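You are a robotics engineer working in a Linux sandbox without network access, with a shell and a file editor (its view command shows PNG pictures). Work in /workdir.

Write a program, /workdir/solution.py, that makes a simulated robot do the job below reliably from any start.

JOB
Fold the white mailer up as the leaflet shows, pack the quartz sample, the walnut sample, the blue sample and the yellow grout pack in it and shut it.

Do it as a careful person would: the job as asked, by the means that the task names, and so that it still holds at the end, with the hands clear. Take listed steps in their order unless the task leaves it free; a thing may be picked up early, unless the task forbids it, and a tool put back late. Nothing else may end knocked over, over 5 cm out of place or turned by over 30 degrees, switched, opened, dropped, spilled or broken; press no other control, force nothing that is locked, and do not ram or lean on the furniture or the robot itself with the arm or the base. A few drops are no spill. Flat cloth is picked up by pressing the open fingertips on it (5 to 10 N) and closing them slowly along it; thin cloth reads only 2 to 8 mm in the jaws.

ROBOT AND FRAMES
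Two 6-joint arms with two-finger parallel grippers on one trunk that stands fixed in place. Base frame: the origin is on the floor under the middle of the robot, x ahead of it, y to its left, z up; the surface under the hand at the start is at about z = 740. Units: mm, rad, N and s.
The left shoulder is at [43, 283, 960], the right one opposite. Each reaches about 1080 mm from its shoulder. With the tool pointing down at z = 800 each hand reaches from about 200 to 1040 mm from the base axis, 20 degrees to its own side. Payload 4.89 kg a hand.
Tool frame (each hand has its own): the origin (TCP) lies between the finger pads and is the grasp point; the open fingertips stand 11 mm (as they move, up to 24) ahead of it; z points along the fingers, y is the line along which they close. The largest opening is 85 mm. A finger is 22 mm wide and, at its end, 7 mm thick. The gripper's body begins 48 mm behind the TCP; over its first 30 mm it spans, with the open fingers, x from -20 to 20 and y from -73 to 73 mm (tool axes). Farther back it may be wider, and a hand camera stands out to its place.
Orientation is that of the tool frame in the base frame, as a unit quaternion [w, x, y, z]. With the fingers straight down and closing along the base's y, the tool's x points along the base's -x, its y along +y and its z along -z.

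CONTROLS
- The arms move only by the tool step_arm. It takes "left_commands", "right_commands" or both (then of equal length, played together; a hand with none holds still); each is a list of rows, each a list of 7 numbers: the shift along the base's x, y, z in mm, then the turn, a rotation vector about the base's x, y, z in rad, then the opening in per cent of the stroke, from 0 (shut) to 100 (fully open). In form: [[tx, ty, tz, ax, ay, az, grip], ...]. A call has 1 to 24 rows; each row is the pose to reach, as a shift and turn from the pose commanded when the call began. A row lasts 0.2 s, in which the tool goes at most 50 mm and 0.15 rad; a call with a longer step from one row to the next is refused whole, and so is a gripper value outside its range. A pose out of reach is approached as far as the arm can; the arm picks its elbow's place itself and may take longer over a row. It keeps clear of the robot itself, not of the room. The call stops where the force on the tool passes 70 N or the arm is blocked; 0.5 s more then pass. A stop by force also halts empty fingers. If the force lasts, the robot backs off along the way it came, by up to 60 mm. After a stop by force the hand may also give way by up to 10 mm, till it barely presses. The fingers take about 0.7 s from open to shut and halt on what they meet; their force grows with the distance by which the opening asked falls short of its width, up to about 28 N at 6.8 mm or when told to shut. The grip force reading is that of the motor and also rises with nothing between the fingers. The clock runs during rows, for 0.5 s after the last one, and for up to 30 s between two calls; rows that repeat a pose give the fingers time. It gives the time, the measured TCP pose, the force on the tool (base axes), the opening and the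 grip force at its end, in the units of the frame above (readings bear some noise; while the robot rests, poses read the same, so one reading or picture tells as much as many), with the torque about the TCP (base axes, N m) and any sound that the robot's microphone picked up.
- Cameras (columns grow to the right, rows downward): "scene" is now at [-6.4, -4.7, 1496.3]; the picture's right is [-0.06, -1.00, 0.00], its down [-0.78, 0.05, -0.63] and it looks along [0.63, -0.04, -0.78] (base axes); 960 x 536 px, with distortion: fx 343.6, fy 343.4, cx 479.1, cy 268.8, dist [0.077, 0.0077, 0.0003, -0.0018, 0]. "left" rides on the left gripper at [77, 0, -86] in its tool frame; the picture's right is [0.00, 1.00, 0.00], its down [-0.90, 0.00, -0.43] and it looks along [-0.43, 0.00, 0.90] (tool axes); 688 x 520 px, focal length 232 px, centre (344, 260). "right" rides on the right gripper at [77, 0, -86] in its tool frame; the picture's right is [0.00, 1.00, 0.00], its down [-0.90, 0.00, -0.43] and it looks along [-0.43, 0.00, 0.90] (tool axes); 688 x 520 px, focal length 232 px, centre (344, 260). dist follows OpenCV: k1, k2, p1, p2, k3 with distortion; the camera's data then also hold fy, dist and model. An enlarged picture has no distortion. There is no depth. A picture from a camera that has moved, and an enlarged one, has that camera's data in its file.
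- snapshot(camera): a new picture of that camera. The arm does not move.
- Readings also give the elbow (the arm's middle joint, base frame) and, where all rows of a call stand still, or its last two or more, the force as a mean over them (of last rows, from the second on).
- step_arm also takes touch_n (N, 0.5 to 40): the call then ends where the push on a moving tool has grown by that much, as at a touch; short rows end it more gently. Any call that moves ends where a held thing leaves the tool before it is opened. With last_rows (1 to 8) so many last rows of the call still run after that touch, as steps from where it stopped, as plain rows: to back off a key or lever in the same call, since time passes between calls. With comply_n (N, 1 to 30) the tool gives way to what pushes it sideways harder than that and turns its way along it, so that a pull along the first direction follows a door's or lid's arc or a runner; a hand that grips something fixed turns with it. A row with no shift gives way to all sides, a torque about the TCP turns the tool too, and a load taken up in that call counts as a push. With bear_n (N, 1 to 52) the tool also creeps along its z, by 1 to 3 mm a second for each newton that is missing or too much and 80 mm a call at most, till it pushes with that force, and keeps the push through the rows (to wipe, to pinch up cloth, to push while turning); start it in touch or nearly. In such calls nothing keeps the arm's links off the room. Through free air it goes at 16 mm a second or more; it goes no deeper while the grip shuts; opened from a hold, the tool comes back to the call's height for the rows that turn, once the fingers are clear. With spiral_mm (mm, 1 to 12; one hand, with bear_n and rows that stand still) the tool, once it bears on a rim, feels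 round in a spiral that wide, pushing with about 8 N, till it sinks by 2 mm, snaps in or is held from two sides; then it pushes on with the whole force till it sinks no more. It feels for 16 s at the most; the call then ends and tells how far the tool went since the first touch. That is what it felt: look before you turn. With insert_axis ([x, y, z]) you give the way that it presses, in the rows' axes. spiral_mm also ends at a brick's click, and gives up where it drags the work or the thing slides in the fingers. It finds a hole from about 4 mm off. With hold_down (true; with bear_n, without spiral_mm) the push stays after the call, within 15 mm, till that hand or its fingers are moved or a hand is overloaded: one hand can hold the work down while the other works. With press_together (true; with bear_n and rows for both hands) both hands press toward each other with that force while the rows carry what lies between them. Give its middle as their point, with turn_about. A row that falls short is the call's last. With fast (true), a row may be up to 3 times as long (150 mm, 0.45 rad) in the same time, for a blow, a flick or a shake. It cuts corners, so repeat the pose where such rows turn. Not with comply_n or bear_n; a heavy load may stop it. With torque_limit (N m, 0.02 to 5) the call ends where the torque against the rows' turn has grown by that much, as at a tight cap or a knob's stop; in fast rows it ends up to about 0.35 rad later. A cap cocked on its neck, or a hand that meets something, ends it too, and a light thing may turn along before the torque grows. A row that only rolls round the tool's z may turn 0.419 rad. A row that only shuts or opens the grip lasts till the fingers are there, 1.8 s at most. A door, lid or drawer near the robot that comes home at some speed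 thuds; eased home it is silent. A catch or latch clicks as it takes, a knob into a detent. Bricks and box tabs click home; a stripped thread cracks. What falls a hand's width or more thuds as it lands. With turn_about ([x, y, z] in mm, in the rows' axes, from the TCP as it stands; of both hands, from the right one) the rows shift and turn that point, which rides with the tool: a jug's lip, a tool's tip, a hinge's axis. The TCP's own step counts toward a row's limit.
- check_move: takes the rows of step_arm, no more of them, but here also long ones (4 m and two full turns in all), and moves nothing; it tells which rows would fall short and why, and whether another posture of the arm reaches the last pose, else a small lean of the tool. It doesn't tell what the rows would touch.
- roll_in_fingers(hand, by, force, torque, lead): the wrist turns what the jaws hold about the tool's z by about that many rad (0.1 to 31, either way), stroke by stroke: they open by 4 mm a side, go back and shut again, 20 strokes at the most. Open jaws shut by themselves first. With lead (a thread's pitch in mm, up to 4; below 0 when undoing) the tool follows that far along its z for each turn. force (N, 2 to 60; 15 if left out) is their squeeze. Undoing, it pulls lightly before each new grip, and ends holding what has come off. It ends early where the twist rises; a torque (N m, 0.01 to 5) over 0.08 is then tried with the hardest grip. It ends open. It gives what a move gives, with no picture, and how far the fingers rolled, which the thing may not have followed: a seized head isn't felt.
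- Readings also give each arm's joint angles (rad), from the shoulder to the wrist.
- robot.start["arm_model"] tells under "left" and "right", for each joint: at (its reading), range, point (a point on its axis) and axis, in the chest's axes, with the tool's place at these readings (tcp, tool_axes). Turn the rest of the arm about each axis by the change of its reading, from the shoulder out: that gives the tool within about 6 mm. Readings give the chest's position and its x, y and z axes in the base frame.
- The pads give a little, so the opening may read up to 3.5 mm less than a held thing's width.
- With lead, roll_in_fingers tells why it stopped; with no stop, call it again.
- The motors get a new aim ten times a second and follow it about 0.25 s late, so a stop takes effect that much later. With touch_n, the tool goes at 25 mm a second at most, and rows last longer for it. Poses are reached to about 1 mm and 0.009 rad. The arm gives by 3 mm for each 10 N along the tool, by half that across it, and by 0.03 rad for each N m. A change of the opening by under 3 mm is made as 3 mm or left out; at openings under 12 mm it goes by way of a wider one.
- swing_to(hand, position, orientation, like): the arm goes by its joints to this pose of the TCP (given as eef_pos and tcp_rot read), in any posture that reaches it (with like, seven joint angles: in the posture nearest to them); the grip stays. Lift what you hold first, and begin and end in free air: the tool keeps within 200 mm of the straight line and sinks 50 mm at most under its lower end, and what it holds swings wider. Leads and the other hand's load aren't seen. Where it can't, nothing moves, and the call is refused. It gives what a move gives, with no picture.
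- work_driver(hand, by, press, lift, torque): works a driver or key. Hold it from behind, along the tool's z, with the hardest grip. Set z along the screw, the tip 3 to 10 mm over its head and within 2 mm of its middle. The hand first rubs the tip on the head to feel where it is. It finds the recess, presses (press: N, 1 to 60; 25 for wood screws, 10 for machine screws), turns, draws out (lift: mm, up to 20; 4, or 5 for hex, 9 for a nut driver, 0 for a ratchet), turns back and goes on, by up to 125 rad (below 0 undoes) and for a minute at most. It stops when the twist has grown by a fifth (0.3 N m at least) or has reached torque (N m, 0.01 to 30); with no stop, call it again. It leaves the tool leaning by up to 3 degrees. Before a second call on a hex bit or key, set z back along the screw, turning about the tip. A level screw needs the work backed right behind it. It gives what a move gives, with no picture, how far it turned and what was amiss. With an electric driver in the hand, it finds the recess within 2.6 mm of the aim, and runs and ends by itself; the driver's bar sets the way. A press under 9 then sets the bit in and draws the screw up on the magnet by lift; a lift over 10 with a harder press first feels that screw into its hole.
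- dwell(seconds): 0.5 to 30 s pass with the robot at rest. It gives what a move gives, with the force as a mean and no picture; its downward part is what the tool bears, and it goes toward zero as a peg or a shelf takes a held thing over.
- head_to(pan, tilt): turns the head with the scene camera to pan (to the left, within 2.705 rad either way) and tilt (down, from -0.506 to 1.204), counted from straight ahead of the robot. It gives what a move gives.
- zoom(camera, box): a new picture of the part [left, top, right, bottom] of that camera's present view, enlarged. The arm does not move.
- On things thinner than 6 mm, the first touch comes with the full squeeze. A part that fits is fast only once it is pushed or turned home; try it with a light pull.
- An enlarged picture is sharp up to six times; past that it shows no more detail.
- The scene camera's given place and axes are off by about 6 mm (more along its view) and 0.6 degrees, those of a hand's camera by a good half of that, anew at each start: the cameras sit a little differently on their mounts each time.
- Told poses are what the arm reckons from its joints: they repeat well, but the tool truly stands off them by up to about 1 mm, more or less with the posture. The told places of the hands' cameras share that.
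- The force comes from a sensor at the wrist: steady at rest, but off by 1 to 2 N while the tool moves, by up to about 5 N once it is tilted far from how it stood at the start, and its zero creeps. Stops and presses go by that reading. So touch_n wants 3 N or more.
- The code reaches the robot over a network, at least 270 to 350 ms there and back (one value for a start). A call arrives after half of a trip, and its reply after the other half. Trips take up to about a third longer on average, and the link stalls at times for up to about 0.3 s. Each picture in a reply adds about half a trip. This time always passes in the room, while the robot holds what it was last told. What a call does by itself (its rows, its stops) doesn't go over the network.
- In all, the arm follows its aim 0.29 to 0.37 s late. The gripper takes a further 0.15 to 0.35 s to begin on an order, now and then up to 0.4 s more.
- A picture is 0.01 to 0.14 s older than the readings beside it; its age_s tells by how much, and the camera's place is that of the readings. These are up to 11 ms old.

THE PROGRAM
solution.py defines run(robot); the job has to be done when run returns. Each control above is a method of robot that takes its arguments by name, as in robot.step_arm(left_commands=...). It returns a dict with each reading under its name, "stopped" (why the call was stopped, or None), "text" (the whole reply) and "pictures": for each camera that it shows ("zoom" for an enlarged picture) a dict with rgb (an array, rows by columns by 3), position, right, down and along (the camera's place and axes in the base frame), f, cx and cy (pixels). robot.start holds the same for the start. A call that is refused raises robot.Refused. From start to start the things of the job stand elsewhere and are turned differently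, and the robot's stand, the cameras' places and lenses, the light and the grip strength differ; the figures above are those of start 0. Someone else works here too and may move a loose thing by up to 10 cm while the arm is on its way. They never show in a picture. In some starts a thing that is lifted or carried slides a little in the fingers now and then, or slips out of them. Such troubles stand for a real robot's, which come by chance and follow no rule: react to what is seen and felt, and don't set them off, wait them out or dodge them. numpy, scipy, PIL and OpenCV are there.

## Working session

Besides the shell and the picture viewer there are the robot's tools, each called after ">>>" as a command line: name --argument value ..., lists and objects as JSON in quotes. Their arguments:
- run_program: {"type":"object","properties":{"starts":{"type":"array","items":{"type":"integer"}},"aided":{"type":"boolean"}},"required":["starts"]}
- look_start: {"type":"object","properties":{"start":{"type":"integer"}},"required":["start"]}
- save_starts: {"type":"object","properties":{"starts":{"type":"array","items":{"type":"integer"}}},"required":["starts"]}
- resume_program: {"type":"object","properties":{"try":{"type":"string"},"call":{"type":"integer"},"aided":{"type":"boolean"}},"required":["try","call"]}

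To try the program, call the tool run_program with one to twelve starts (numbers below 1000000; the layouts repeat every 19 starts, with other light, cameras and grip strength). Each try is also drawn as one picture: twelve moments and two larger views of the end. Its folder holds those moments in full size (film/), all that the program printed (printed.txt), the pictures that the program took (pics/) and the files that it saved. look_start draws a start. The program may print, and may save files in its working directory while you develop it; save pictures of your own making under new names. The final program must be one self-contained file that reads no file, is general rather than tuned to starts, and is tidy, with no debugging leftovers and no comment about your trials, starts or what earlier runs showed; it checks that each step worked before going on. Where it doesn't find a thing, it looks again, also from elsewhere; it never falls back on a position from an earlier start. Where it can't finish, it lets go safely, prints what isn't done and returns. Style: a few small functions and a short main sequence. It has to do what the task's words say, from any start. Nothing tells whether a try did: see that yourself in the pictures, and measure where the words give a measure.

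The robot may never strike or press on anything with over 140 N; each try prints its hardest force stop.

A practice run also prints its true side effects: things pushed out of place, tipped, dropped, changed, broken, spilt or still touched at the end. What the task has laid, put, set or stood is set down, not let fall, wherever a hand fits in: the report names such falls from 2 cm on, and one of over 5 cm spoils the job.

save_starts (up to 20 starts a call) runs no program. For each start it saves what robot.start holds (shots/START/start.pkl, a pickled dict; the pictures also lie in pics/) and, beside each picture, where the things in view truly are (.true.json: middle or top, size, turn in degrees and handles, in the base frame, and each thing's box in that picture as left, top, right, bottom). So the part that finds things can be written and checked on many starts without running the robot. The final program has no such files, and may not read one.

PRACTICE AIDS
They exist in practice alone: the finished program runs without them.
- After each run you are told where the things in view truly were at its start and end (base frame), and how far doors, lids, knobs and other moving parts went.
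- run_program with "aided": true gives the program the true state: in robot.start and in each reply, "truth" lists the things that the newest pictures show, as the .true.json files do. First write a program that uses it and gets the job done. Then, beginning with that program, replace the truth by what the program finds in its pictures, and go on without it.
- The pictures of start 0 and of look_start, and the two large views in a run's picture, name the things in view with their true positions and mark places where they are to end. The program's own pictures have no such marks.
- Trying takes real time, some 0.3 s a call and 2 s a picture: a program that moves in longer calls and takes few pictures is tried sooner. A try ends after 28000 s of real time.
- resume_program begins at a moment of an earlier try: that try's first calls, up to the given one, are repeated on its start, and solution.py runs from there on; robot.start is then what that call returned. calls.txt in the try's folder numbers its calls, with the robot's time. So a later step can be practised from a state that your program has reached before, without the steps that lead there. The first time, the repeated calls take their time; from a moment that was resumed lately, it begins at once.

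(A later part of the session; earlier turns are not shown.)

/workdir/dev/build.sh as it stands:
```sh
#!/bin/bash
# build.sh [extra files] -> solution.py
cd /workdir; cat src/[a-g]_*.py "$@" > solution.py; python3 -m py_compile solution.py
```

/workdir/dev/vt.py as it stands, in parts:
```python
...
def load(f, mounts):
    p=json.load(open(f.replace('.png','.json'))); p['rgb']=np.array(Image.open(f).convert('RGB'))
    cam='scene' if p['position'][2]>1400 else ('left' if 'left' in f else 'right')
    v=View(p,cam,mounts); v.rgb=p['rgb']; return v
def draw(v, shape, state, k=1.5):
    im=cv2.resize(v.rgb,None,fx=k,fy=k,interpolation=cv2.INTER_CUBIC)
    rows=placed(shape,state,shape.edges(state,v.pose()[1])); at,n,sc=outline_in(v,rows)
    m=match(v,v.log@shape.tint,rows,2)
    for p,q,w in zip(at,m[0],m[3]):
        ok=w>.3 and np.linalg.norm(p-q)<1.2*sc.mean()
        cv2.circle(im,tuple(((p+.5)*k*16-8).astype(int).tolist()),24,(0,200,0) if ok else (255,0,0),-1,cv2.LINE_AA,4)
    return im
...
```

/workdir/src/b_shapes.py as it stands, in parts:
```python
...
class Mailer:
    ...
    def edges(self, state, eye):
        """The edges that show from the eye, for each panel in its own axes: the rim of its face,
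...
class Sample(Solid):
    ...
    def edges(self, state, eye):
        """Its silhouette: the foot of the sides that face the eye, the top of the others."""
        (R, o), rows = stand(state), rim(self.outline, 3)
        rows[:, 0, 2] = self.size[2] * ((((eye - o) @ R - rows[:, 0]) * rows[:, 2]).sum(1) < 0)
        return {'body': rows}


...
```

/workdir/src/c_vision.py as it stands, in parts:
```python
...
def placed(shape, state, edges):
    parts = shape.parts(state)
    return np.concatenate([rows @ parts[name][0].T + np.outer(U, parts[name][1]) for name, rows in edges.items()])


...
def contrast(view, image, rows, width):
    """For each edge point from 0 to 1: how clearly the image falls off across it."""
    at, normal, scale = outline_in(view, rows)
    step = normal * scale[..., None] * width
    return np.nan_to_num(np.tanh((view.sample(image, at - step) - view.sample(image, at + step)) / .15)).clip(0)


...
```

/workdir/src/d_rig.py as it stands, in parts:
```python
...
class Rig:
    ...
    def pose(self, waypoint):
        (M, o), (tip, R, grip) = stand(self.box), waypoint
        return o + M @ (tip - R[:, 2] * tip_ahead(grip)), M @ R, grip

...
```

```bash
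cd /workdir; cat src/f_fold.py src/g_main.py dev/log.py
```

```text
# ---------------------------------------------------------------- folding
# A crease that was held at some angle springs back to about REST of it, so each is bent past its place.

REST = .585


def overbend(g, name, goal, first):
    """How far to bend a crease so that it rests at the goal: first, then more by what it fell short."""
    g.bent[name] = min(g.bent[name] + (goal - g.box[name]) / REST, first + 14) if g.box[name] > 45 and name in g.bent else first
    return g.bent[name]


def sweep(start, end, by=12):
    return np.linspace(start, end, int(abs(end - start) / by) + 2)


def drag(g, x, v):
    """Slides the blank with two fingers, which stand at v, till it lies square before the robot at x."""
    (M, o), goal = stand(g.box), vec(x, 0, TABLE)
    shift, swing = 1.15 * M.T @ (goal - o), 1.15 * (g.edge['yaw'] - g.box['yaw'])

    def finger(s, f, z):
        T = turn(Z, f * swing)
        return T @ vec(s * 145, v, z) + f * shift, T @ UPRIGHT, 0
    g.go({s: [finger(s, 0, z) for z in (130, 12)] for s in SIDES})
    g.go({s: [finger(s, 0, -3)] for s in SIDES}, step=4)
    g.go({s: [finger(s, f, -3) for f in np.linspace(0, 1, 7)[1:]] for s in SIDES}, step=6)
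    g.go({s: [finger(s, 1, z) for z in (12, 130)] for s in SIDES}, step=20)
    g.box.update(x=x, y=0, yaw=g.edge['yaw'])


def bring_to_edge(g, overhang, v):
    """Lays the blank so that the table's edge runs along v = overhang."""
    x = g.edge['x'] - overhang
    ensure(g, 'the blank could not be brought to the edge of the table',
           lambda: abs(g.box['x'] - x) < 6 and abs(g.box['y']) < 12 and abs(g.box['yaw'] - g.edge['yaw']) < 2.2,
           lambda: drag(g, x, v), 5)


def on_wall(e, u, a, R, r=55):
    """Shut fingers on the outer face of the front or back wall, r from its crease, as it stands at a."""
    out, normal = vec(0, e * cos(a), sin(a)), vec(0, e * sin(a), -cos(a))
    return touching(vec(u, e * 66.5, 1.5) + r * out + 1.5 * normal, normal, R)


def wall_scans(e):
    return {('wall', e): np.arange(-2, 110, 1.5), **{('ear', s, e): np.arange(-50, 5, 3) for s in SIDES}}


def fold_front(g, s=1):
    """Lifts the front wall from below, where it overhangs the table."""
    R, now = tool((0, sin(30), -cos(30)), s * U), g.box['wall', -1]
    most = overbend(g, ('wall', -1), 86, 155)

    def push(a):
        if a >= 60:
            return on_wall(-1, s * 70, a, R, 59 if a < 100 else 55)
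        end = vec(s * 70, -66.5, 1.5) + 73 * vec(0, -cos(a), sin(a)) + 1.5 * vec(0, -sin(a), -cos(a))
        return end + 14 * R[:, 2] + 7 * vec(0, -cos(30), -sin(30)), R, 0
    press_down(g, -s, -s * 38, 30, UPRIGHT, 100, 8)
    start = max(now - 15, 0)
    g.move(s, way_to(s, shifted(push(start), -15 * V), 130))
    g.move(s, [push(a) for a in sweep(start, most)], step=6)
    g.dwell(4)
    g.move(s, [push(a) for a in sweep(most, 70, 20)] + [shifted(push(70), vec(0, -10, 60))], step=10)
    g.box.update({('wall', -1): 86, ('ear', -1, -1): -12, ('ear', 1, -1): -12})
    return wall_scans(-1)


def under_tuck(s, a):
    """Shut fingers under the side of the tuck flap, as the back wall and the lid stand at a."""
    R, normal = leaning(s, np.interp(a, (80, 130), (52, 25))), vec(0, sin(a), -cos(a))
    side = vec(s * np.interp(a, (80, 130), (92, 82)), 66.5 + 216 * cos(a), 1.5 + 216 * sin(a))
    return touching(side + 20 * R[:, 2] + (1.5 + 20 * max(0, -normal @ R[:, 2])) * normal, normal, R)


def raise_lid(g, s=1):
    """Rocks the blank on the table's edge to get a finger under the lid, and swings that up."""
    R = leaning(s, 52)

    def rocked(held, a):
        T, pivot = turn(U, a), edge_v(g) * V
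        return pivot + T @ (held[0] - pivot), T @ held[1], held[2]
    if g.box['wall', 1] < 12:
        g.move(s, [(vec(s * 240, 280, 100), R, 0), (vec(s * 125, 280, 60), R, 0), (vec(s * 125, 280, 12), R, 0)])
        clamp(g, -s, 10)
        held = g.here(-s)
        g.move(-s, [rocked(held, a) for a in (3, 6, 9, 12)])
        g.move(s, [(vec(s * 76, 280, 12), R, 0)], step=15)
        g.move(-s, [rocked(held, a) for a in (9, 6, 3, 0)])
        g.move(s, [under_tuck(s, a) for a in (10, 20, 30, 45, 60, 75, 60, 45, 30, 18)], step=15)
        park(g, [-s])
        start = 30
    else:
        start = max(g.box['wall', 1] - 10, 8)
        g.move(s, [shifted(under_tuck(s, start), vec(s * u, 0, z)) for u, z in ((180, 80), (60, 0), (0, 0))])
    hold_aside(g, -s)
    g.move(s, [under_tuck(s, a) for a in sweep(start, 138, 15)], step=15)
    g.dwell(3)
    g.move(s, [under_tuck(s, a) for a in sweep(138, 60, 15)] + [shifted(under_tuck(s, 60), s * 200 * U)], step=20)
    g.box['wall', 1] = 76
    return wall_scans(1)


def push_back_wall(g, s, most, seconds):
    """Pushes the back wall forward from behind, with fingers that lean clear of the lid."""
    def push(a):
        lean = np.interp(a, (90, 140), (48, 25))
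        R = turn(V, s * np.interp(a, (90, 140), (35, 10))) @ tool((0, -sin(lean), -cos(lean)), s * U)
        return on_wall(1, s * 55, a, R)
    start = g.box['wall', 1] - 12
    way = [(vec(s * 270, 150, 110), *push(start)[1:]), shifted(push(start), vec(s * 120, 35, 10)), shifted(push(start), 15 * V)]
    g.move(s, way)
    g.move(s, [push(a) for a in sweep(start, most)], step=6)
    g.dwell(seconds)
    g.move(s, [push(a) for a in sweep(most, start, 20)], step=10)
    g.move(s, way[::-1])


def fold_back(g, s=1):
    hold_aside(g, -s)
    push_back_wall(g, s, overbend(g, ('wall', 1), 86, 155), 4)
    g.box.update({('wall', 1): 86, ('ear', -1, 1): -12, ('ear', 1, 1): -12})
    return wall_scans(1)


def flap_push(s, crease, e, a, r, R, clear=0):
    """Shut fingers on a flap of the front or back, r from its upright crease, as it stands at a."""
    normal = s * U * sin(a) + e * V * cos(a)
    return touching(crease + r * (s * U * cos(a) - e * V * sin(a)) + (1.5 + clear) * normal, normal, R)


def fold_ear(g, s, e):
    name = 'ear', s, e
    start, most = min(g.box[name] - 8, 60), overbend(g, name, 85, 148)

    def push(a, clear=0):
        R = leaning(s, 50 if e > 0 else np.interp(a, (20, 80, 130), (0, 30, 40)))
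        return flap_push(s, vec(s * 105, e * 67, 16), e, a, 48, R, clear)
    clamp(g, -s)
    if e > 0:
        near = push(start, 14)
        g.move(s, [(vec(s * 280, near[0][1] + 20, 100), *near[1:]), shifted(near, s * 60 * U), near])
    else:
        g.move(s, way_to(s, push(start, 28 if start < 20 else 10)))
    g.move(s, [push(a) for a in sweep(start, most, 20)], step=8)
    g.dwell(4)
    g.move(s, [push(a) for a in sweep(most, 65, 20)], step=10)
    g.move(s, [shifted(push(65), vec(s * u, 0, z)) for u, z in ((50, 30), (130, 90))])
    g.box[name] = 85
    return {name: np.arange(-20, 125, 3), **{('wall', k): np.arange(66, 98, 1.5) for k in SIDES}}


def stand_walls(g, s=-1):
    """Folding the ears leaves the walls leaning outward; this pushes them upright again."""
    clamp(g, -s)
    g.move(s, way_to(s, on_wall(-1, s * 70, min(g.box['wall', -1] - 15, 60), UPRIGHT)))
    g.move(s, [on_wall(-1, s * 70, a, UPRIGHT) for a in (75, 92, 92, 70)], step=6)
    park(g, [s])
    push_back_wall(g, s, 92, .5)
    return {('wall', k): np.arange(66, 98, 1.5) for k in SIDES}


def astride(s, inner, outer, z):
    """Fingers that point down with their faces at these distances from the middle, on the side s."""
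    return vec(s * (inner + outer) / 2, 0, z), UPRIGHT, (outer - inner) / .85


def raise_side(g, s):
    """Lifts the side from below, at the corner that overhangs the table, and takes it between the fingers."""
    R, corner = tool((-s * sin(35), -sin(12), -cos(35)), -V), np.clip(edge_v(g, s * 260) - 28, -52, -40)

    def push(a):
        out, normal = vec(s * cos(a), 0, sin(a)), vec(s * sin(a), 0, -cos(a))
        end = vec(s * 108.3, np.interp(a, (25, 75), (corner, 0)), 1.5) + 152 * out + 1.5 * normal
        if a < 35:
            return end + 16 * R[:, 2] + 8 * vec(s * cos(35), 0, -sin(35)), R, 0
        return touching(end - 22 * out, normal, R)
    g.move(s, way_to(s, shifted(push(0), s * 20 * U)))
    g.move(s, [push(a) for a in (0, 5, 10, 20, 33, 45, 60, 75, 88)], step=9)
    g.move(s, [astride(s, 121, 121 + w, 133) for w in (0, 15, 30, 45, 60, 72, 72)])


def roll_side(g, s):
    """Turns the inner wall over the ears with one finger, while the other keeps the outer wall up."""
    def roll(a, outer=None):
        inner = 105 - 58 * sin(a) + 1.5 * cos(a) + 7 * (a < 90)
        return astride(s, inner, outer or inner + 72, 76 + 58 * cos(a) + 1.5 * sin(a))
    g.move(s, [roll(a) for a in range(0, 91, 15)] + [roll(105, 117), roll(120, 112), roll(130, 111)], step=6)
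    g.move(s, [astride(s, 64, 111, 26), astride(s, 70, 111, 16)], step=5)


def lock_side(g, s):
    """Squeezes the double wall till its tabs click into their slots, then presses it down square."""
    for _ in range(4):
        g.move(s, [astride(s, u, 110.5, 16) for u in (75, 80, 85, 90, 95, 100, 100)] + [astride(s, 104.5, 104.5, 16)] * 3)
        locked = 'click' in str(g.reply.get('heard')) and g.width(s) < 12
        g.move(s, [astride(s, 72, 116, 16)] * 3)
        if locked:
            break
    g.move(s, [astride(s, 72, 116, 95)] + [astride(s, 103, 103, 95)] * 3 + [astride(s, 103, 103, 82)], step=20)
    g.move(s, [astride(s, 103, 103, 68)], step=4)
    g.dwell(4)
    g.move(s, [astride(s, 103, 103, 110)], step=10)
    return locked


def fold_side(g, s):
    clamp(g, -s)
    raise_side(g, s)
    roll_side(g, s)
    if not lock_side(g, s):
        raise Failed(f'the {HAND[s]} wall did not lock')
    g.box.update({(part, s): 90 for part in ('outer', 'top', 'inner')})
    g.box.update({('ear', s, e): 90 for e in SIDES})
    look(g, {('outer', s): np.arange(60, 100, 2), **{('wall', k): np.arange(66, 98, 1.5) for k in SIDES}})


def slide_box(g, x, s=1):
    clamp(g, s, 0)
    M, o = stand(g.box)
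    g.move(s, [shifted(g.here(s), 1.04 * M.T @ (vec(x, 0, TABLE) - o))], step=8)
    g.box.update(x=x, y=0)


def on_tuck(u, lid, tuck, d):
    """The point of the tuck flap that is d from its crease, the way out along it, and its outer normal."""
    out, normal = vec(0, -sin(lid + tuck), cos(lid + tuck)), vec(0, cos(lid + tuck), sin(lid + tuck))
    return vec(u, 66.5, 74.5) + 128.4 * vec(0, -sin(lid), cos(lid)) + d * out, out, normal


def round_tuck(s, tuck, grip):
    point, out, _ = on_tuck(s * 25, 0, tuck, 30)
    return point, tool(-out, s * U), grip


def take_tuck(g, s):
    tuck = g.box['tuck']
    g.move(s, [backed(round_tuck(s, tuck, 70), by) for by in (68, 0)], step=30)
    g.move(s, [round_tuck(s, tuck, grip) for grip in (50, 30, 15, 0, 0, 0)])


def leave_tuck(g, s, tuck):
    free = round_tuck(s, tuck, 35)
    g.move(s, [free] * 3 + [backed(free, 70), gate(s, z=300)], step=30)


def fold_wing(g, s):
    """Bends a wing of the lid forward, while the other hand holds the lid by its tuck flap."""
    name, R = ('wing', s), leaning(s, 55)
    start, most = max(g.box[name] - 10, 0), overbend(g, name, 92, 158)

    def push(a, clear=0):
        return flap_push(s, vec(s * 97.3, 66.5, 150), 1, a, 45, R, clear)
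    take_tuck(g, -s)
    near = push(start, 15)
    g.move(s, [(vec(s * 270, near[0][1], 170), R, 0), (vec(s * 220, near[0][1], 150), R, 0), near])
    g.move(s, [push(a) for a in sweep(start, most, 20)], step=8)
    g.dwell(4)
    g.move(s, [push(a) for a in sweep(most, 65, 20)] + [shifted(push(65), vec(s * 50, -20, 0))], step=12)
    g.move(s, [gate(s, z=150)])
    leave_tuck(g, -s, g.box['tuck'])
    g.box[name] = 92
    return {name: np.arange(0, 125, 3)}


def stop_behind(g, s):
    """Sets a finger behind the box, so that it cannot slide away. Gives the way there."""
    R = tool((-s * .55, -.6, -.58), s * U)
    stop = touching(vec(s * 20, 68.5, 45), V, R)
    way = [(vec(s * 270, 110, 120), R, 0), shifted(stop, vec(s * 100, 25, 0)), shifted(stop, 15 * V), stop]
    g.move(s, way)
    return way


def bend_tuck(g, s=1):
    take_tuck(g, s)
    g.move(s, [round_tuck(s, a, 0) for a in sweep(g.box['tuck'], 72)], step=25)
    g.dwell(3)
    g.move(s, [round_tuck(s, a, 0) for a in sweep(72, 42)], step=25)
    leave_tuck(g, s, 42)
    g.box['tuck'] = 42
    return {'tuck': np.arange(0, 90, 2)}


def shut_lid(g, s=1):
    """One finger on the tuck flap curls it and swings the lid down, so that it enters behind the front wall."""
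    def push(lid, tuck, d, clear=0):
        lean = np.interp(lid + tuck, (42, 170), (-30, 22))
        point, _, normal = on_tuck(0, lid, tuck, d)
        return touching(point + (1.5 + clear) * normal, normal, tool((0, sin(lean), -cos(lean)), -V))
    lid, tuck = g.box['lid'], g.box['tuck']
    if lid < 66:
        way = stop_behind(g, -s)
        near = push(lid, tuck, 52, 15)
        g.move(s, [gate(s, z=300), shifted(near, 50 * Z), near])
        curl = [(6, 58, 54), (14, 75, 54), (22, 90, 52), (32, 102, 50), (42, 110, 48), (50, 114, 46), (57, 114, 44), (62, 112, 42), (67, 109, 39)]
        g.move(s, [push(lid, tuck, 52)] + [push(*c) for c in curl if c[0] > lid + 4], step=10)
        g.move(s, [push(*curl[-1], 25)], step=8)
        g.move(s, [(g.here(s)[0] + 80 * Z, UPRIGHT, 0), gate(s, z=170)])
        g.move(-s, way[::-1])
    g.box.update(lid=76, tuck=100)
    return {'lid': np.arange(20, 92, 2)}


def press_lid(g, s=1):
    g.move(s, [gate(s, z=170)] + [(vec(0, -35, z), UPRIGHT, 0) for z in (170, 140)])
    g.move(s, [(vec(0, -35, 100), UPRIGHT, 0)], step=10)
    g.move(s, [(vec(0, -40, 73), UPRIGHT, 0)], step=4)
    g.dwell(4)
    g.move(s, [(vec(0, -40, 110), UPRIGHT, 0)], step=6)
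    g.box.update(lid=90, tuck=90)
    return {'lid': np.arange(60, 93, 2)}


# ---------------------------------------------------------------- the job

def fold_to(g, name, least, step):
    what = ' '.join(map(str, name)) if isinstance(name, tuple) else name
    ensure(g, f'the panel "{what}" does not stay folded', lambda: g.box[name] > least, step)


def form_box(g):
    make_room(g)
    bring_to_edge(g, -108, 0)
    fold_to(g, ('wall', -1), 82, lambda: fold_front(g))
    bring_to_edge(g, -10, 22)
    make_room(g)
    fold_to(g, ('wall', 1), 60, lambda: raise_lid(g))
    fold_to(g, ('wall', 1), 82, lambda: fold_back(g))
    for s in (1, -1):
        for e in (1, -1):
            fold_to(g, ('ear', s, e), 76, lambda: fold_ear(g, s, e))
    ensure(g, 'the walls do not stay upright', lambda: min(g.box['wall', e] for e in SIDES) > 83, lambda: stand_walls(g))
    for s in SIDES:
        fold_side(g, s)
    x = max(560, g.edge['x'] + 80)
    ensure(g, 'the box could not be slid onto the table', lambda: abs(g.box['x'] - x) < 15, lambda: slide_box(g, x))


def fill_box(g):
    for u, lower, upper in ((-32, QUARTZ, WALNUT), (32, BLUE, YELLOW)):
        pack(g, lower, u, 3)
        pack(g, upper, u, 3 + lower.size[2])


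def shut_box(g):
    for s in SIDES:
        fold_to(g, ('wing', s), 86, lambda: fold_wing(g, s))
    fold_to(g, 'tuck', 30, lambda: bend_tuck(g))
    fold_to(g, 'lid', 66, lambda: shut_lid(g))
    fold_to(g, 'lid', 87, lambda: press_lid(g))


def run(robot):
    g = Rig(robot)
    try:
        find_blank(g)
        form_box(g)
        fill_box(g)
        shut_box(g)
    except (Failed, Blocked) as why:
        print(f'Not done: {why}.')
        back_out(g)
        park(g)


# ---- dev logging (not part of the final program)
import time as _t, pickle as _p
class _Tap:
    def __init__(s, robot): s.r = robot; s.start = robot.start; s.n = 0; s.truth = {}; s.last = {}; s.t = 0
    def __getattr__(s, k):
        if k == 'Refused': return s.r.Refused
        def call(**kw):
            r = getattr(s.r, k)(**kw); s.n += 1; s.t = r.get('t', s.t)
            if r.get('truth'): s.last = {t['name'].replace('white mailer ', ''): t for t in r['truth']}; s.truth.update(s.last)
            if r.get('stopped') and 'as was asked' not in r['stopped']: print(f'  [{s.n}] STOP', r['stopped'][8:110])
            if r.get('heard'): print(f'  [{s.n}] heard', r['heard'])
            return r
        return call
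def _name(k):
    if isinstance(k, str): return {'tuck': 'tuck flap'}.get(k, k)
    if k[0] == 'wall': return ('front', 'back')[k[1] > 0] + ' wall'
    return HAND[k[1]] + ' ' + (('front', 'back')[k[2] > 0] + ' ear' if k[0] == 'ear' else {'outer': 'outer wall', 'top': 'wall top', 'inner': 'inner wall', 'wing': 'lid wing'}[k[0]])
def _short(k): return k if isinstance(k, str) else {'wall': 'FB'[k[1] > 0]}.get(k[0]) or 'LR'[k[1] > 0] + (k[0] if len(k) == 2 else 'fb'[k[2] > 0] + 'e')
_q = []
_fit, _look, _go, _run = fit, look, Rig.go, run
def fit(*a, **k):
    q = _fit(*a, **k); _q.append(round(float(q), 2)); return q
def _state(g, scans=()):
    T = g.robot.last; m = T.get('white mailer'); b = g.box
    o = f"({b['x']:.1f},{b['y']:.1f},{b['yaw']:.1f})" + (f" err({b['x']-m['centre'][0]:.0f},{b['y']-m['centre'][1]:.0f})" + (f" tilt {m['tilt']}" if m['tilt'] else '') if m else '')
    for k in PANELS:
        t = T.get(_name(k), {}).get('now')
        if k in scans or t is not None and abs(t - b[k]) > 6: o += f" {_short(k)}={b[k]:.0f}" + (f"/{t:.0f}" if t is not None else '')
    return o
def look(g, scans=()):
    _q.clear()
    try: _look(g, scans)
    finally: print(f'[{g.robot.n}] {g.robot.t:.0f}s', _state(g, scans), _q)
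    _p.dump((dict(g.box), g.mounts, g.edge and dict(g.edge), g.bent), open(f'state{g.robot.n}.pkl', 'wb'))
def _go2(g, paths, step=40, **k):
    r = _go(g, paths, step, **k)
    for s in paths:
        d = g.measured(s, 0)[0] - g.aim[s][0]; f = np.linalg.norm(g.reply[HAND[s] + '_ft_force'])
        if np.linalg.norm(d) > 4 + f / 2.5: print(f'  [{g.robot.n}] SHORT', HAND[s], np.round(d).tolist(), 'at', np.round(g.here(s)[0]).tolist())
        elif f > 30: print(f'  [{g.robot.n}] FORCE', HAND[s], round(f), 'at', np.round(g.here(s)[0]).tolist())
    return r
Rig.go = _go2
def _wrap(n):
    f = globals()[n]
    def w(g, *a, **k):
        print('>', n, *[getattr(x, 'name', x) for x in a if not isinstance(x, (dict, list))], end=' ' if n in ('drag', 'fold_ear', 'fold_wing') else '\n')
        try: return f(g, *a, **k)
        except Blocked as e: print('  blocked:', str(e)[:60]); raise
    globals()[n] = w
for _n in 'drag fold_front raise_lid fold_back fold_ear stand_walls fold_side slide_box pick fold_wing bend_tuck shut_lid press_lid'.split(): _wrap(_n)
def peek(g, tag, *names):
    g.zoom([stand(g.box)[1] + 80 * Z], 250); T = g.robot.last; m = T.get('white mailer')
    print(f'  [{g.robot.n}] {tag}', m and (m['centre'][:2], m['yaw']), *[f"{_short(k)}={T[_name(k)]['now']:.0f}" for k in PANELS if _name(k) in T and (k in names or not names)],
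          *[f"{HAND[s][0]}F{np.round(stand(g.box)[0].T @ g.reply[HAND[s] + '_ft_force']).astype(int).tolist()}" for s in SIDES])
def run(robot):
    t0 = _t.time(); _run(_Tap(robot)); print('real', round(_t.time() - t0))
```

```bash
cd /workdir; cat dev/dry.py; cat dev/steps2.py
```

```text
import sys, pickle, json, inspect, glob, numpy as np
exec(''.join(open(f).read() for f in sorted(glob.glob('/workdir/src/[a-g]_*.py'))))
EDGE={0:440,1:390,2:540,3:440,4:440,5:440,6:390,7:390,8:390,9:390,10:490,11:440,12:490,13:440,14:540,15:490,16:540,17:440,18:390}
class Fake:
    def __init__(s,n):
        s.start=st=pickle.load(open(f'/workdir/shots/{n}/start.pkl','rb')); s.A=st['arm_model']; s.q={h:np.array(s.A[h]['at']) for h in s.A}; s.t=0; s.calls=0; s.worst={}
        s.cmd={h:s.fk(h,s.q[h])[:2] for h in s.A}; s.w={h:85. for h in s.A}; s.start=s.reply(); s.heldw=None
    def fk(s,h,q):
        A=s.A[h]; R,o=np.eye(3),np.array([0,0,960.]); P=[];X=[]
        for k in range(7):
            p,a=np.array(A['point'][k]),np.array(A['axis'][k],float); P.append(R@p+o); X.append(R@a)
            T=cv2.Rodrigues(a*(q[k]-A['at'][k]))[0]; R,o=R@T,o+R@(p-T@p)
        return R@np.array(A['tcp'])+o, R@Rotation.from_matrix(np.array(A['tool_axes']).T).as_matrix(), np.array(P), np.array(X)
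    def ik(s,h,p,R):
        q=s.q[h]; lim=np.array(s.A[h]['range'])
        for _ in range(25):
            c,M,P,X=s.fk(h,q); e=np.r_[p-c,300*rotvec(R@M.T)]
            if np.linalg.norm(e)<.3: break
            J=np.c_[np.cross(X,c-P),300*X].T; q=np.clip(q+np.clip(J.T@np.linalg.solve(J@J.T+300*np.eye(6),e),-.2,.2),lim[:,0],lim[:,1])
        s.q[h]=q; return np.linalg.norm(e)
    def note(s,kind,val):
        fn=[f.function for f in inspect.stack(0) if f.function not in('note','step_arm','go','move','<lambda>')][:2]; k=(kind,*fn)
        s.worst[k]=max(s.worst.get(k,(-1e9,)),val)
    def pts(s,h):
        c,M,P,X=s.fk(h,s.q[h]); ch=[P[3],P[4],P[5],P[6],c-M[:,2]*70]
        return np.concatenate([np.linspace(a,b,6) for a,b in zip(ch,ch[1:])]),P
    def step_arm(s,**kw):
        new=dict(s.cmd); s.calls+=1; rows={h:np.array(kw[h+'_commands']) for h in s.A if h+'_commands' in kw}
        for r in rows.values():
            d=np.diff(np.vstack([np.zeros(7),r]),axis=0); assert len(r)<=24 and np.linalg.norm(d[:,:3],axis=1).max()<=50 and 0<=r[:,6].min() and r[:,6].max()<=100
        for i in range(len(r)):
            for h,r in rows.items():
                new[h]=(s.cmd[h][0]+r[i,:3],cv2.Rodrigues(r[i,3:6])[0]@s.cmd[h][1]); s.w[h]=r[i,6]*.85
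                q0=s.q[h]; e=s.ik(h,*new[h])
                if e>2: s.note('short '+h,(round(e),np.round(new[h][0]).tolist(),np.round(s.q[h],1).tolist()))
                if abs(s.q[h]-q0).max()>.45: s.note('jump '+h,(round(abs(s.q[h]-q0).max(),2),np.round(new[h][0]).tolist()))
                P=s.pts(h)[1]
                if P[4:,2].min()<830: s.note('low '+h,(round(830-P[4:,2].min()),np.round(P[4:]).tolist()))
            a,b=s.pts('left')[0],s.pts('right')[0]; d=np.linalg.norm(a[:,None]-b,axis=2).min()
            if d<135: s.note('near',(round(135-d),))
        s.cmd=new; s.t+=.2*len(r)+.9; return s.reply()
    def reply(s):
        r={'stopped':None,'heard':'click'}
        for h in s.A:
            x,y,z,w=Rotation.from_matrix(s.cmd[h][1]).as_quat(); r|={h+'_eef_pos':s.cmd[h][0],h+'_tcp_rot':[w,x,y,z],h+'_width':s.w[h]+(7 if 36<s.w[h]<42.2 else 0)}
        return r
    def dwell(s,seconds): s.t+=seconds+.4; return s.reply()
for n in map(int,sys.argv[1:]):
    T={t['name']:t for c in ('scene','left','right') for t in json.load(open(f'/workdir/shots/{n}/pics/000_{c}.true.json'))['things']}
    D=lambda t:defaultdict(float,x=t['centre'][0],y=t['centre'][1],yaw=t['yaw']); S={k:D(T[k.name]) for k in SAMPLES}
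    class V_: pass
    def search(v,sh,st,*a): st.update(D(T['white mailer'])); return 1
    fit=lambda *a:1; find_edge=lambda *a:defaultdict(float,x=EDGE[n],yaw=-90)
    Rig.survey=Rig.zoom=Rig.hand_view=Rig.turn_head=lambda *a:None
    def look(g,scans=()):
        park(g)
        for e in SIDES:
            if ('ear',1,e) in scans and ('wall',-e) in scans: g.box['wall',e]=81
        if set(scans)=={('wall',1),('wall',-1)}: g.box['wall',1]=g.box['wall',-1]=86
    def find_samples(g,w=SAMPLES): park(g); return S,None
    def free_spot(g,plan,k,st,least): S[k]=defaultdict(float,x=max(st['x'],EDGE[n]+100),y=np.sign(st['y'])*(least+35),yaw=0); S[k],out=st,S[k]; pend.append((k,out)); return out
    pend=[]; _sd=globals().get('_sd') or set_down
    def set_down(g,*a):
        _sd(g,*a)
        if pend: k,o=pend.pop(); S[k]=o
    r=Fake(n); run(r); print('start',n,'edge',EDGE[n],'time',round(r.t),'calls',r.calls)
    for k,v in r.worst.items(): print('   ',k,v)

def slide_box(g, s, centre):
    clamp(g, s, 0); w = here(g, s)
    shift = 1.1 * g.M.T @ (vec(*centre, TABLE) - g.o)
    go(g, s, [shifted(w, shift)], step=8); g.log('slid', [HAND[s]])
    g.frame(centre, -90); p, R, grip = here(g, s)
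    go(g, s, over(g, s, (p, R, 58), 110) + [(vec(0, -30, 110), R, 58), (vec(s * 280, -30, 130), UPRIGHT, 0)]); look(g)

def pack(g, name, s, u, floor):
    g.zoom((s * 380, 0, 0), 250); t = g.truth[name]
    c = g.M.T @ (vec(*t['centre']) - g.o); a = np.radians(t['yaw']); ax = g.M.T @ vec(np.cos(a), np.sin(a), 0)
    if ax[1] > 0: ax = -ax
    def held(ax): return tool(-Z * cos(7) - ax * sin(7), ax)
    wide, tight = (t['size'][1] + 22) / .85, (t['size'][1] - 8) / .85
    w = (vec(c[0], c[1], 4.5), held(ax), wide); w = shifted(w, -1.0 * ax)
    go(g, s, over(g, s, w, 110) + [shifted(w, 30 * Z)]); go(g, s, [w], step=12); f0 = g.force(HAND[s])
    go(g, s, [(w[0], w[1], tight)] * 3)
    go(g, s, [(w[0] + 10 * Z, w[1], tight)], step=10); g.robot.dwell(seconds=.5); g.log('lifted ' + name, [HAND[s]]); print(f0, g.r[HAND[s] + '_grip_force'])
    R = held(-V)
    go(g, s, [(w[0] + 100 * Z, w[1], tight), (vec(s * 230, -12, 105), R, tight), (vec(u, -12, 105), R, tight), (vec(u, 5, 100), R, tight)], step=30)
    go(g, s, [(vec(u, 5, floor + 14), R, tight)], step=15)
    go(g, s, [(vec(u, 5, floor - 2), R, tight)], step=3, touch_n=5); g.log('down', [HAND[s]])
    p = here(g, s)[0]; free = (t['size'][1] + 7) / .85
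    go(g, s, [(p, R, free)] * 3)
    go(g, s, [(vec(u, 5, 100), R, free), (vec(u, -15, 110), R, free), (vec(s * 280, -30, 130), UPRIGHT, free)], step=25)
    look(g); print('      ', {k: g.truth[name][k] for k in ('centre', 'yaw', 'tilt')})

def on_tuck(s, lid, tuck, d=45):
    """The point on the tuck's middle plane d from its crease, its way out and its outer normal."""
    a, b = lid, lid + tuck
    out, n = vec(0, -sin(b), cos(b)), vec(0, cos(b), sin(b))
    return vec(s, 66.5, 74.5) + 128.4 * vec(0, -sin(a), cos(a)) + d * out, out, n

def grip_tuck(s, tuck, grip):
    p, out, n = on_tuck(s * 25, 0, tuck, 30)
    return (p, tool(-out, s * U), grip)

def wing(g, s, most=154):
    R = leaning(s, 55)
    def push(b, back=0):
        n = s * U * sin(b) + V * cos(b)
        return touching(vec(s * 97.3, 66.5, 150) + 45 * (s * U * cos(b) - V * sin(b)) + (1.5 + back) * n, n, R)
    w = push(0, 15)
    go(g, s, [(vec(s * 280, -30, 150), R, 0), (vec(s * 220, w[0][1], 150), R, 0), w])
    go(g, s, [push(b) for b in (0, 20, 40, 60, 80, 100, 120, 140, most)], step=8); g.robot.dwell(seconds=4); g.log('wing'); g.ang(at=(s * 60, 50, 150), half=150)
    go(g, s, [push(b) for b in (135, 120, 100, 80, 65)] + [shifted(push(65), vec(s * 50, -20, 0)), (vec(s * 280, -30, 150), UPRIGHT, 0)], step=12); g.ang(at=(s * 60, 50, 150), half=150)

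def take_tuck(g, s):
    w = grip_tuck(s, 0, 70)
    go(g, s, [(vec(s * 280, -30, 300), UPRIGHT, 70), shifted(w, 68 * Z), shifted(w, 4 * V)], step=30)
    go(g, s, [grip_tuck(s, 0, x) for x in (50, 30, 15, 0, 0, 0)]); g.log('tuck held', [HAND[s]])

def leave_tuck(g, s, tuck=0):
    w = grip_tuck(s, tuck, 35)
    go(g, s, [w] * 3 + [shifted(w, -70 * w[1][:, 2]), (vec(s * 280, -30, 300), UPRIGHT, 0), (vec(s * 280, -30, 150), UPRIGHT, 0)], step=30)

def wings(g):
    take_tuck(g, -1); wing(g, 1); leave_tuck(g, -1); look(g)
    take_tuck(g, 1); wing(g, -1)

def shut_lid(g, s=1):
    R = tool((s * .5, -.5, -.707), -V); w = touching(vec(-s * 5, 68.5, 45), V, R)
    go(g, -s, [(vec(-s * 280, -30, 150), R, 0), (vec(-s * 220, 130, 100), R, 0), shifted(w, 30 * V), w]); g.log('stop')
    go(g, s, [grip_tuck(s, a, 0) for a in range(12, 73, 12)], step=25); g.robot.dwell(seconds=3); g.log('tuck'); g.ang('lid', at=(0, 30, 150), half=200)
    go(g, s, [grip_tuck(s, a, 0) for a in (60, 50, 42)], step=25)
    w = grip_tuck(s, 42, 35)
    go(g, s, [w] * 3 + [shifted(w, -60 * w[1][:, 2])], step=30); g.ang('lid', at=(0, 30, 150), half=200)
    def push(lid, tuck, back=0):
        lean = np.interp(lid + tuck, (42, 170), (-30, 22)); R = tool((0, sin(lean), -cos(lean)), -V)
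        p, out, n = on_tuck(-s * 5, lid, tuck, 38 + 11 * cos(max(0, lid + tuck - 90 - lean)))
        return touching(p + (1.5 + back) * n, n, R)
    w = push(0, 40, 15)
    go(g, s, [(vec(0, 0, 300), UPRIGHT, 0), shifted(w, 40 * Z), w])
    for seq in (((0, 40), (1, 55), (3, 70), (6, 85)), ((12, 93), (20, 98), (30, 103)), ((40, 107), (50, 110), (56, 110)), ((62, 109), (67, 107))):
        go(g, s, [push(*a) for a in seq], step=10); g.log('lid'); g.ang('lid', at=(0, 0, 100), half=200)
    w = push(67, 107, 25); go(g, s, [w], step=8); g.ang('lid', at=(0, 0, 100), half=200)
    go(g, s, [(w[0] + 80 * Z, UPRIGHT, 0), (vec(0, -35, 165), UPRIGHT, 0)])
    go(g, s, [(vec(0, -35, 100), UPRIGHT, 0)], step=10); go(g, s, [(vec(0, -40, 73), UPRIGHT, 0)], step=4); print(g.r.get('heard')); g.robot.dwell(seconds=4); g.log('press'); g.ang('lid', at=(0, 0, 100), half=200)
    go(g, s, [(vec(0, -40, 110), UPRIGHT, 0)], step=6); go(g, s, [(vec(s * 280, -30, 150), UPRIGHT, 0)])
    go(g, -s, [shifted(here(g, -s), vec(0, 30, 0)), (vec(-s * 280, 130, 150), R, 0)]); look(g, 'lid', at=(0, 0, 100), half=200)
```

```bash
cd /workdir; python3 - <<'E'
import re
p='src/f_fold.py'; s=open(p).read()
s=s.replace("lean = np.interp(lid + tuck, (42, 170), (-30, 22))","lean = np.interp(lid + tuck, (42, 170), (-8, 22))")
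open(p,'w').write(s)
E
python3 dev/dry.py 2 18 12; dev/build.sh dev/log.py
```

```text
start 2 edge 540 time 771 calls 217
start 18 edge 390 time 769 calls 217
start 12 edge 490 time 770 calls 218
```

>>> run_program --starts '[18]' --aided true

```text
start 18: the program ran to its end; ended at 224 s after 73 calls; force stops 0; side effects: none; picture: runs/036_start18/film.png
truly, at the start (base frame, mm): white mailer middle [591.0, 89.0, 741.0], turned -84.0 degrees; quartz sample middle [485.0, 438.0, 750.0], turned -131.0 degrees; white mailer inside top [595.0, 90.0, 743.0], turned -84.0 degrees; walnut sample middle [628.0, 419.0, 749.0], turned -26.0 degrees; blue sample middle [503.0, -355.0, 749.0], turned -10.0 degrees; yellow grout pack middle [637.0, -313.0, 749.0], turned -66.0 degrees; white mailer right inner wall middle [615.0, -133.0, 741.0], turned to 0.0 degrees (shut 90.0, open 0.0); white mailer right wall top middle [611.0, -94.0, 741.0], turned to 0.0 degrees (shut 90.0, open 0.0); white mailer left inner wall middle [567.0, 312.0, 741.0], turned to 0.0 degrees (shut 90.0, open 0.0); white mailer left back ear middle [678.0, 235.0, 741.0], turned to 0.0 degrees (shut 90.0, open 0.0); white mailer left wall top middle [571.0, 273.0, 741.0], turned to 0.0 degrees (shut 90.0, open 0.0); white mailer right outer wall middle [606.0, -55.0, 741.0], turned to -0.0 degrees (shut 90.0, open 0.0); white mailer left lid wing middle [782.0, 235.0, 741.0], turned to 0.0 degrees (shut 90.0, open 0.0); white mailer left outer wall middle [575.0, 234.0, 741.0], turned to -0.0 degrees (shut 90.0, open 0.0); white mailer right back ear middle [707.0, -34.0, 741.0], turned to 0.0 degrees (shut 90.0, open 0.0); white mailer right front ear middle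 [504.0, -56.0, 741.0], turned to -0.0 degrees (shut 90.0, open 0.0)
truly, at the end (base frame, mm): white mailer middle [504.0, -2.0, 741.0], turned -89.0 degrees; quartz sample middle [485.0, 438.0, 750.0], turned -131.0 degrees; white mailer inside top [508.0, -2.0, 743.0], turned -89.0 degrees; walnut sample middle [628.0, 419.0, 749.0], turned -26.0 degrees; blue sample middle [501.0, -378.0, 749.0], turned 0.0 degrees; yellow grout pack middle [638.0, -379.0, 749.0], turned 0.0 degrees; white mailer right inner wall middle [509.0, -226.0, 742.0], turned to -0.0 degrees (shut 90.0, open 0.0); white mailer left inner wall middle [500.0, 222.0, 742.0], turned to -0.0 degrees (shut 90.0, open 0.0); white mailer right wall top middle [508.0, -187.0, 742.0], turned to 0.1 degrees (shut 90.0, open 0.0); white mailer left wall top middle [501.0, 183.0, 742.0], turned to 0.1 degrees (shut 90.0, open 0.0)
truly, parts that move: white mailer right inner wall turns from 90 (shut) to 0 (open) degrees: 0 at the start, 0 to 0 on the way, -0 at the end; white mailer right wall top turns from 90 (shut) to 0 (open) degrees: 0 at the start, 0 to 0.1 on the way, 0.1 at the end; white mailer left inner wall turns from 90 (shut) to 0 (open) degrees: 0 at the start, 0 to 0 on the way, -0 at the end; white mailer left back ear turns from 90 (shut) to 0 (open) degrees: 0 at the start, 0 to 0 on the way, 0 at the end; white mailer left wall top turns from 90 (shut) to 0 (open) degrees: 0 at the start, 0 to 0.1 on the way, 0.1 at the end; white mailer right outer wall turns from 90 (shut) to 0 (open) degrees: -0 at the start, -0 to -0 on the way, -0 at the end; white mailer left lid wing turns from 90 (shut) to 0 (open) degrees: 0 at the start, 0 to 0 on the way, 0 at the end; white mailer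 left outer wall turns from 90 (shut) to 0 (open) degrees: -0 at the start, -0 to -0 on the way, -0 at the end
> pick blue sample
> pick yellow grout pack
> drag 497.7958055669048 0 [43] 96s (501.7,-1.2,-89.4) err(-0,-0) [0.97]
> fold_front
[53] 138s (503.5,-1.8,-88.8) err(-0,0) F=25 Lfe=-2 Rfe=-17 [0.83]
> fold_front
[63] 180s (503.8,-1.8,-88.8) err(-0,0) F=25 Lfe=-2 Rfe=-26 [0.82]
> fold_front
[73] 223s (504.3,-1.8,-88.8) err(0,0) F=26 Lfe=-3 Rfe=-17 [0.82]
Not done: the panel "wall -1" does not stay folded.
real 498
```

View /workdir/runs/036_start18/film.png

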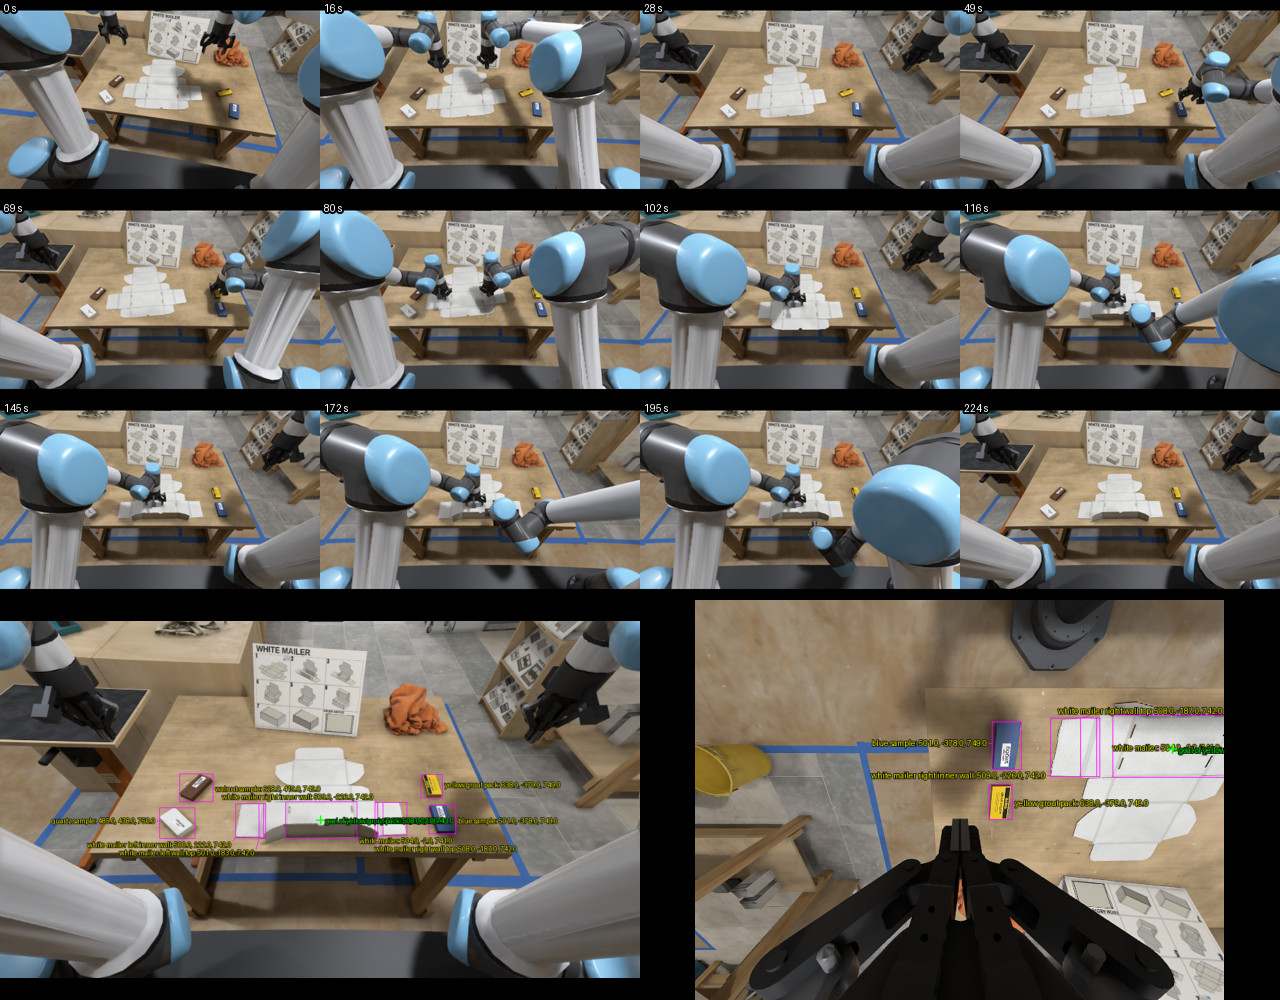

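```bash
cd /workdir; ls runs/036_start18 runs/036_start18/pics | head -60; sed -n 40,56p runs/036_start18/calls.txt | cut -c1-200
```

```text
runs/036_start18:
calls.txt
film
film.png
pics
printed.txt
solution.py
state43.pkl
state53.pkl
state63.pkl
state73.pkl

runs/036_start18/pics:
000_left.json
000_left.png
000_right.json
000_right.png
000_scene.json
000_scene.png
004_scene.json
004_scene.png
005_zoom.json
005_zoom.png
009_left.json
009_left.png
010_right.json
010_right.png
014_left.json
014_left.png
015_right.json
015_right.png
018_zoom.json
018_zoom.png
019_zoom.json
019_zoom.png
020_zoom.json
020_zoom.png
023_right.json
023_right.png
033_zoom.json
033_zoom.png
036_right.json
036_right.png
047_zoom.json
047_zoom.png
057_zoom.json
057_zoom.png
072_zoom.json
072_zoom.png
086_zoom.json
086_zoom.png
100_zoom.json
100_zoom.png
40 90.1 s step_arm
41 92.5 s step_arm
42 96.1 s step_arm
43 96.6 s zoom
44 101.8 s step_arm
45 103.8 s step_arm
46 109.6 s step_arm
47 115.5 s step_arm
48 119.9 s step_arm
49 124.8 s dwell
50 129.4 s step_arm
51 135.3 s step_arm
52 138.3 s step_arm
53 138.7 s zoom
54 144.8 s step_arm
55 146.9 s step_arm
56 152.7 s step_arm
```

```bash
cd /workdir; cat dev/vt.py; cat runs/036_start18/pics/072_zoom.json | head -c 600
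```

```text
import json, glob, sys, time, numpy as np, cv2
from PIL import Image
exec(''.join(open(f'/workdir/src/{n}.py').read() for n in ('a_head','b_shapes','c_vision')))
def new_mounts(): return {(c,k):0. for c in ('scene','left','right') for k in range(6)}
def load(f, mounts):
    p=json.load(open(f.replace('.png','.json'))); p['rgb']=np.array(Image.open(f).convert('RGB'))
    cam='scene' if p['position'][2]>1400 else ('left' if 'left' in f else 'right')
    v=View(p,cam,mounts); v.rgb=p['rgb']; return v
def draw(v, shape, state, k=1.5):
    im=cv2.resize(v.rgb,None,fx=k,fy=k,interpolation=cv2.INTER_CUBIC)
    rows=placed(shape,state,shape.edges(state,v.pose()[1])); at,n,sc=outline_in(v,rows)
    m=match(v,v.log@shape.tint,rows,2)
    for p,q,w in zip(at,m[0],m[3]):
        ok=w>.3 and np.linalg.norm(p-q)<1.2*sc.mean()
        cv2.circle(im,tuple(((p+.5)*k*16-8).astype(int).tolist()),24,(0,200,0) if ok else (255,0,0),-1,cv2.LINE_AA,4)
    return im
def pics(run,kind): return sorted(glob.glob(f'/workdir/runs/{run}/pics/*{kind}.png'))
def truth(s): return {t['name']:t for c in ('scene','left','right') for t in json.load(open(f'/workdir/shots/{s}/pics/000_{c}.true.json'))['things']}
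{"position": [-7.0, 0.1, 1495.3], "right": [0.0004, -1.0, 0.0], "down": [-0.7847, -0.0004, -0.6199], "along": [0.6199, 0.0002, -0.7847], "f": 1215.0, "cx": 475.0, "cy": 293.4, "age_s": 0.107}
```

View /workdir/runs/036_start18/pics/072_zoom.png

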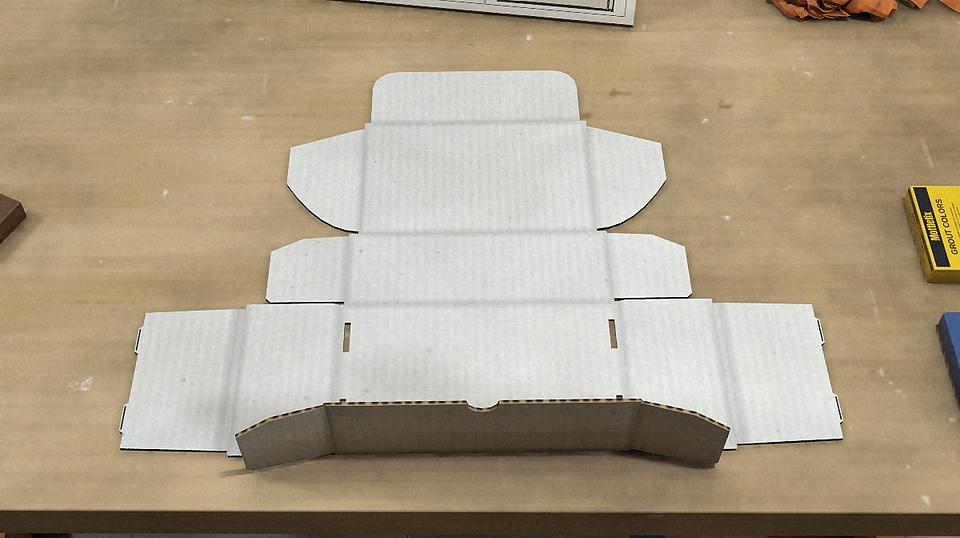

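```bash
cd /workdir; cat > dev/t7.py <<'E'
import pickle; exec(open('/workdir/dev/vt.py').read())
box,mounts,edge,bent=pickle.load(open('runs/036_start18/state53.pkl','rb'))
v=load('runs/036_start18/pics/072_zoom.png',mounts); box=defaultdict(float,box); box.update({('wall',-1):86,('ear',-1,-1):-12,('ear',1,-1):-12})
image = cv2.GaussianBlur(v.log @ MAILER.tint, (0, 0), 1.5)
for a in range(0,110,6):
    box['wall',-1]=a; c=contrast(v,image,placed(MAILER,box,MAILER.edges(box,v.pose()[1])),2); print(a,len(c),round((c-.4).sum(),1),end=' | ')
box['wall',-1]=86
print(fit([v],MAILER,box,{'x':10,'y':10,'yaw':3,('wall',-1):3,('ear',-1,-1):3,('ear',1,-1):3},(6,4,3,2,2)),{k:round(x,1) for k,x in box.items() if x})
Image.fromarray(draw(v,MAILER,box,1.3)[300:]).save('/tmp/a.png')
E
python3 dev/t7.py
```

```text
0 423 130.3 | 6 425 130.7 | 12 425 131.6 | 18 427 137.1 | 24 427 185.5 | 30 427 145.3 | 36 429 131.3 | 42 429 131.4 | 48 431 131.5 | 54 453 138.8 | 60 593 138.9 | 66 517 100.7 | 72 521 94.9 | 78 519 94.8 | 84 521 155.9 | 90 521 96.7 | 96 521 96.0 | 102 521 98.4 | 108 521 99.4 | 0.7677543186180422 {'x': np.float64(503.5), 'y': np.float64(-1.8), 'yaw': np.float64(-88.8), ('wall', -1): np.float64(85.3), ('ear', -1, -1): np.float64(-12.0), ('ear', 1, -1): np.float64(-12.2)}
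```

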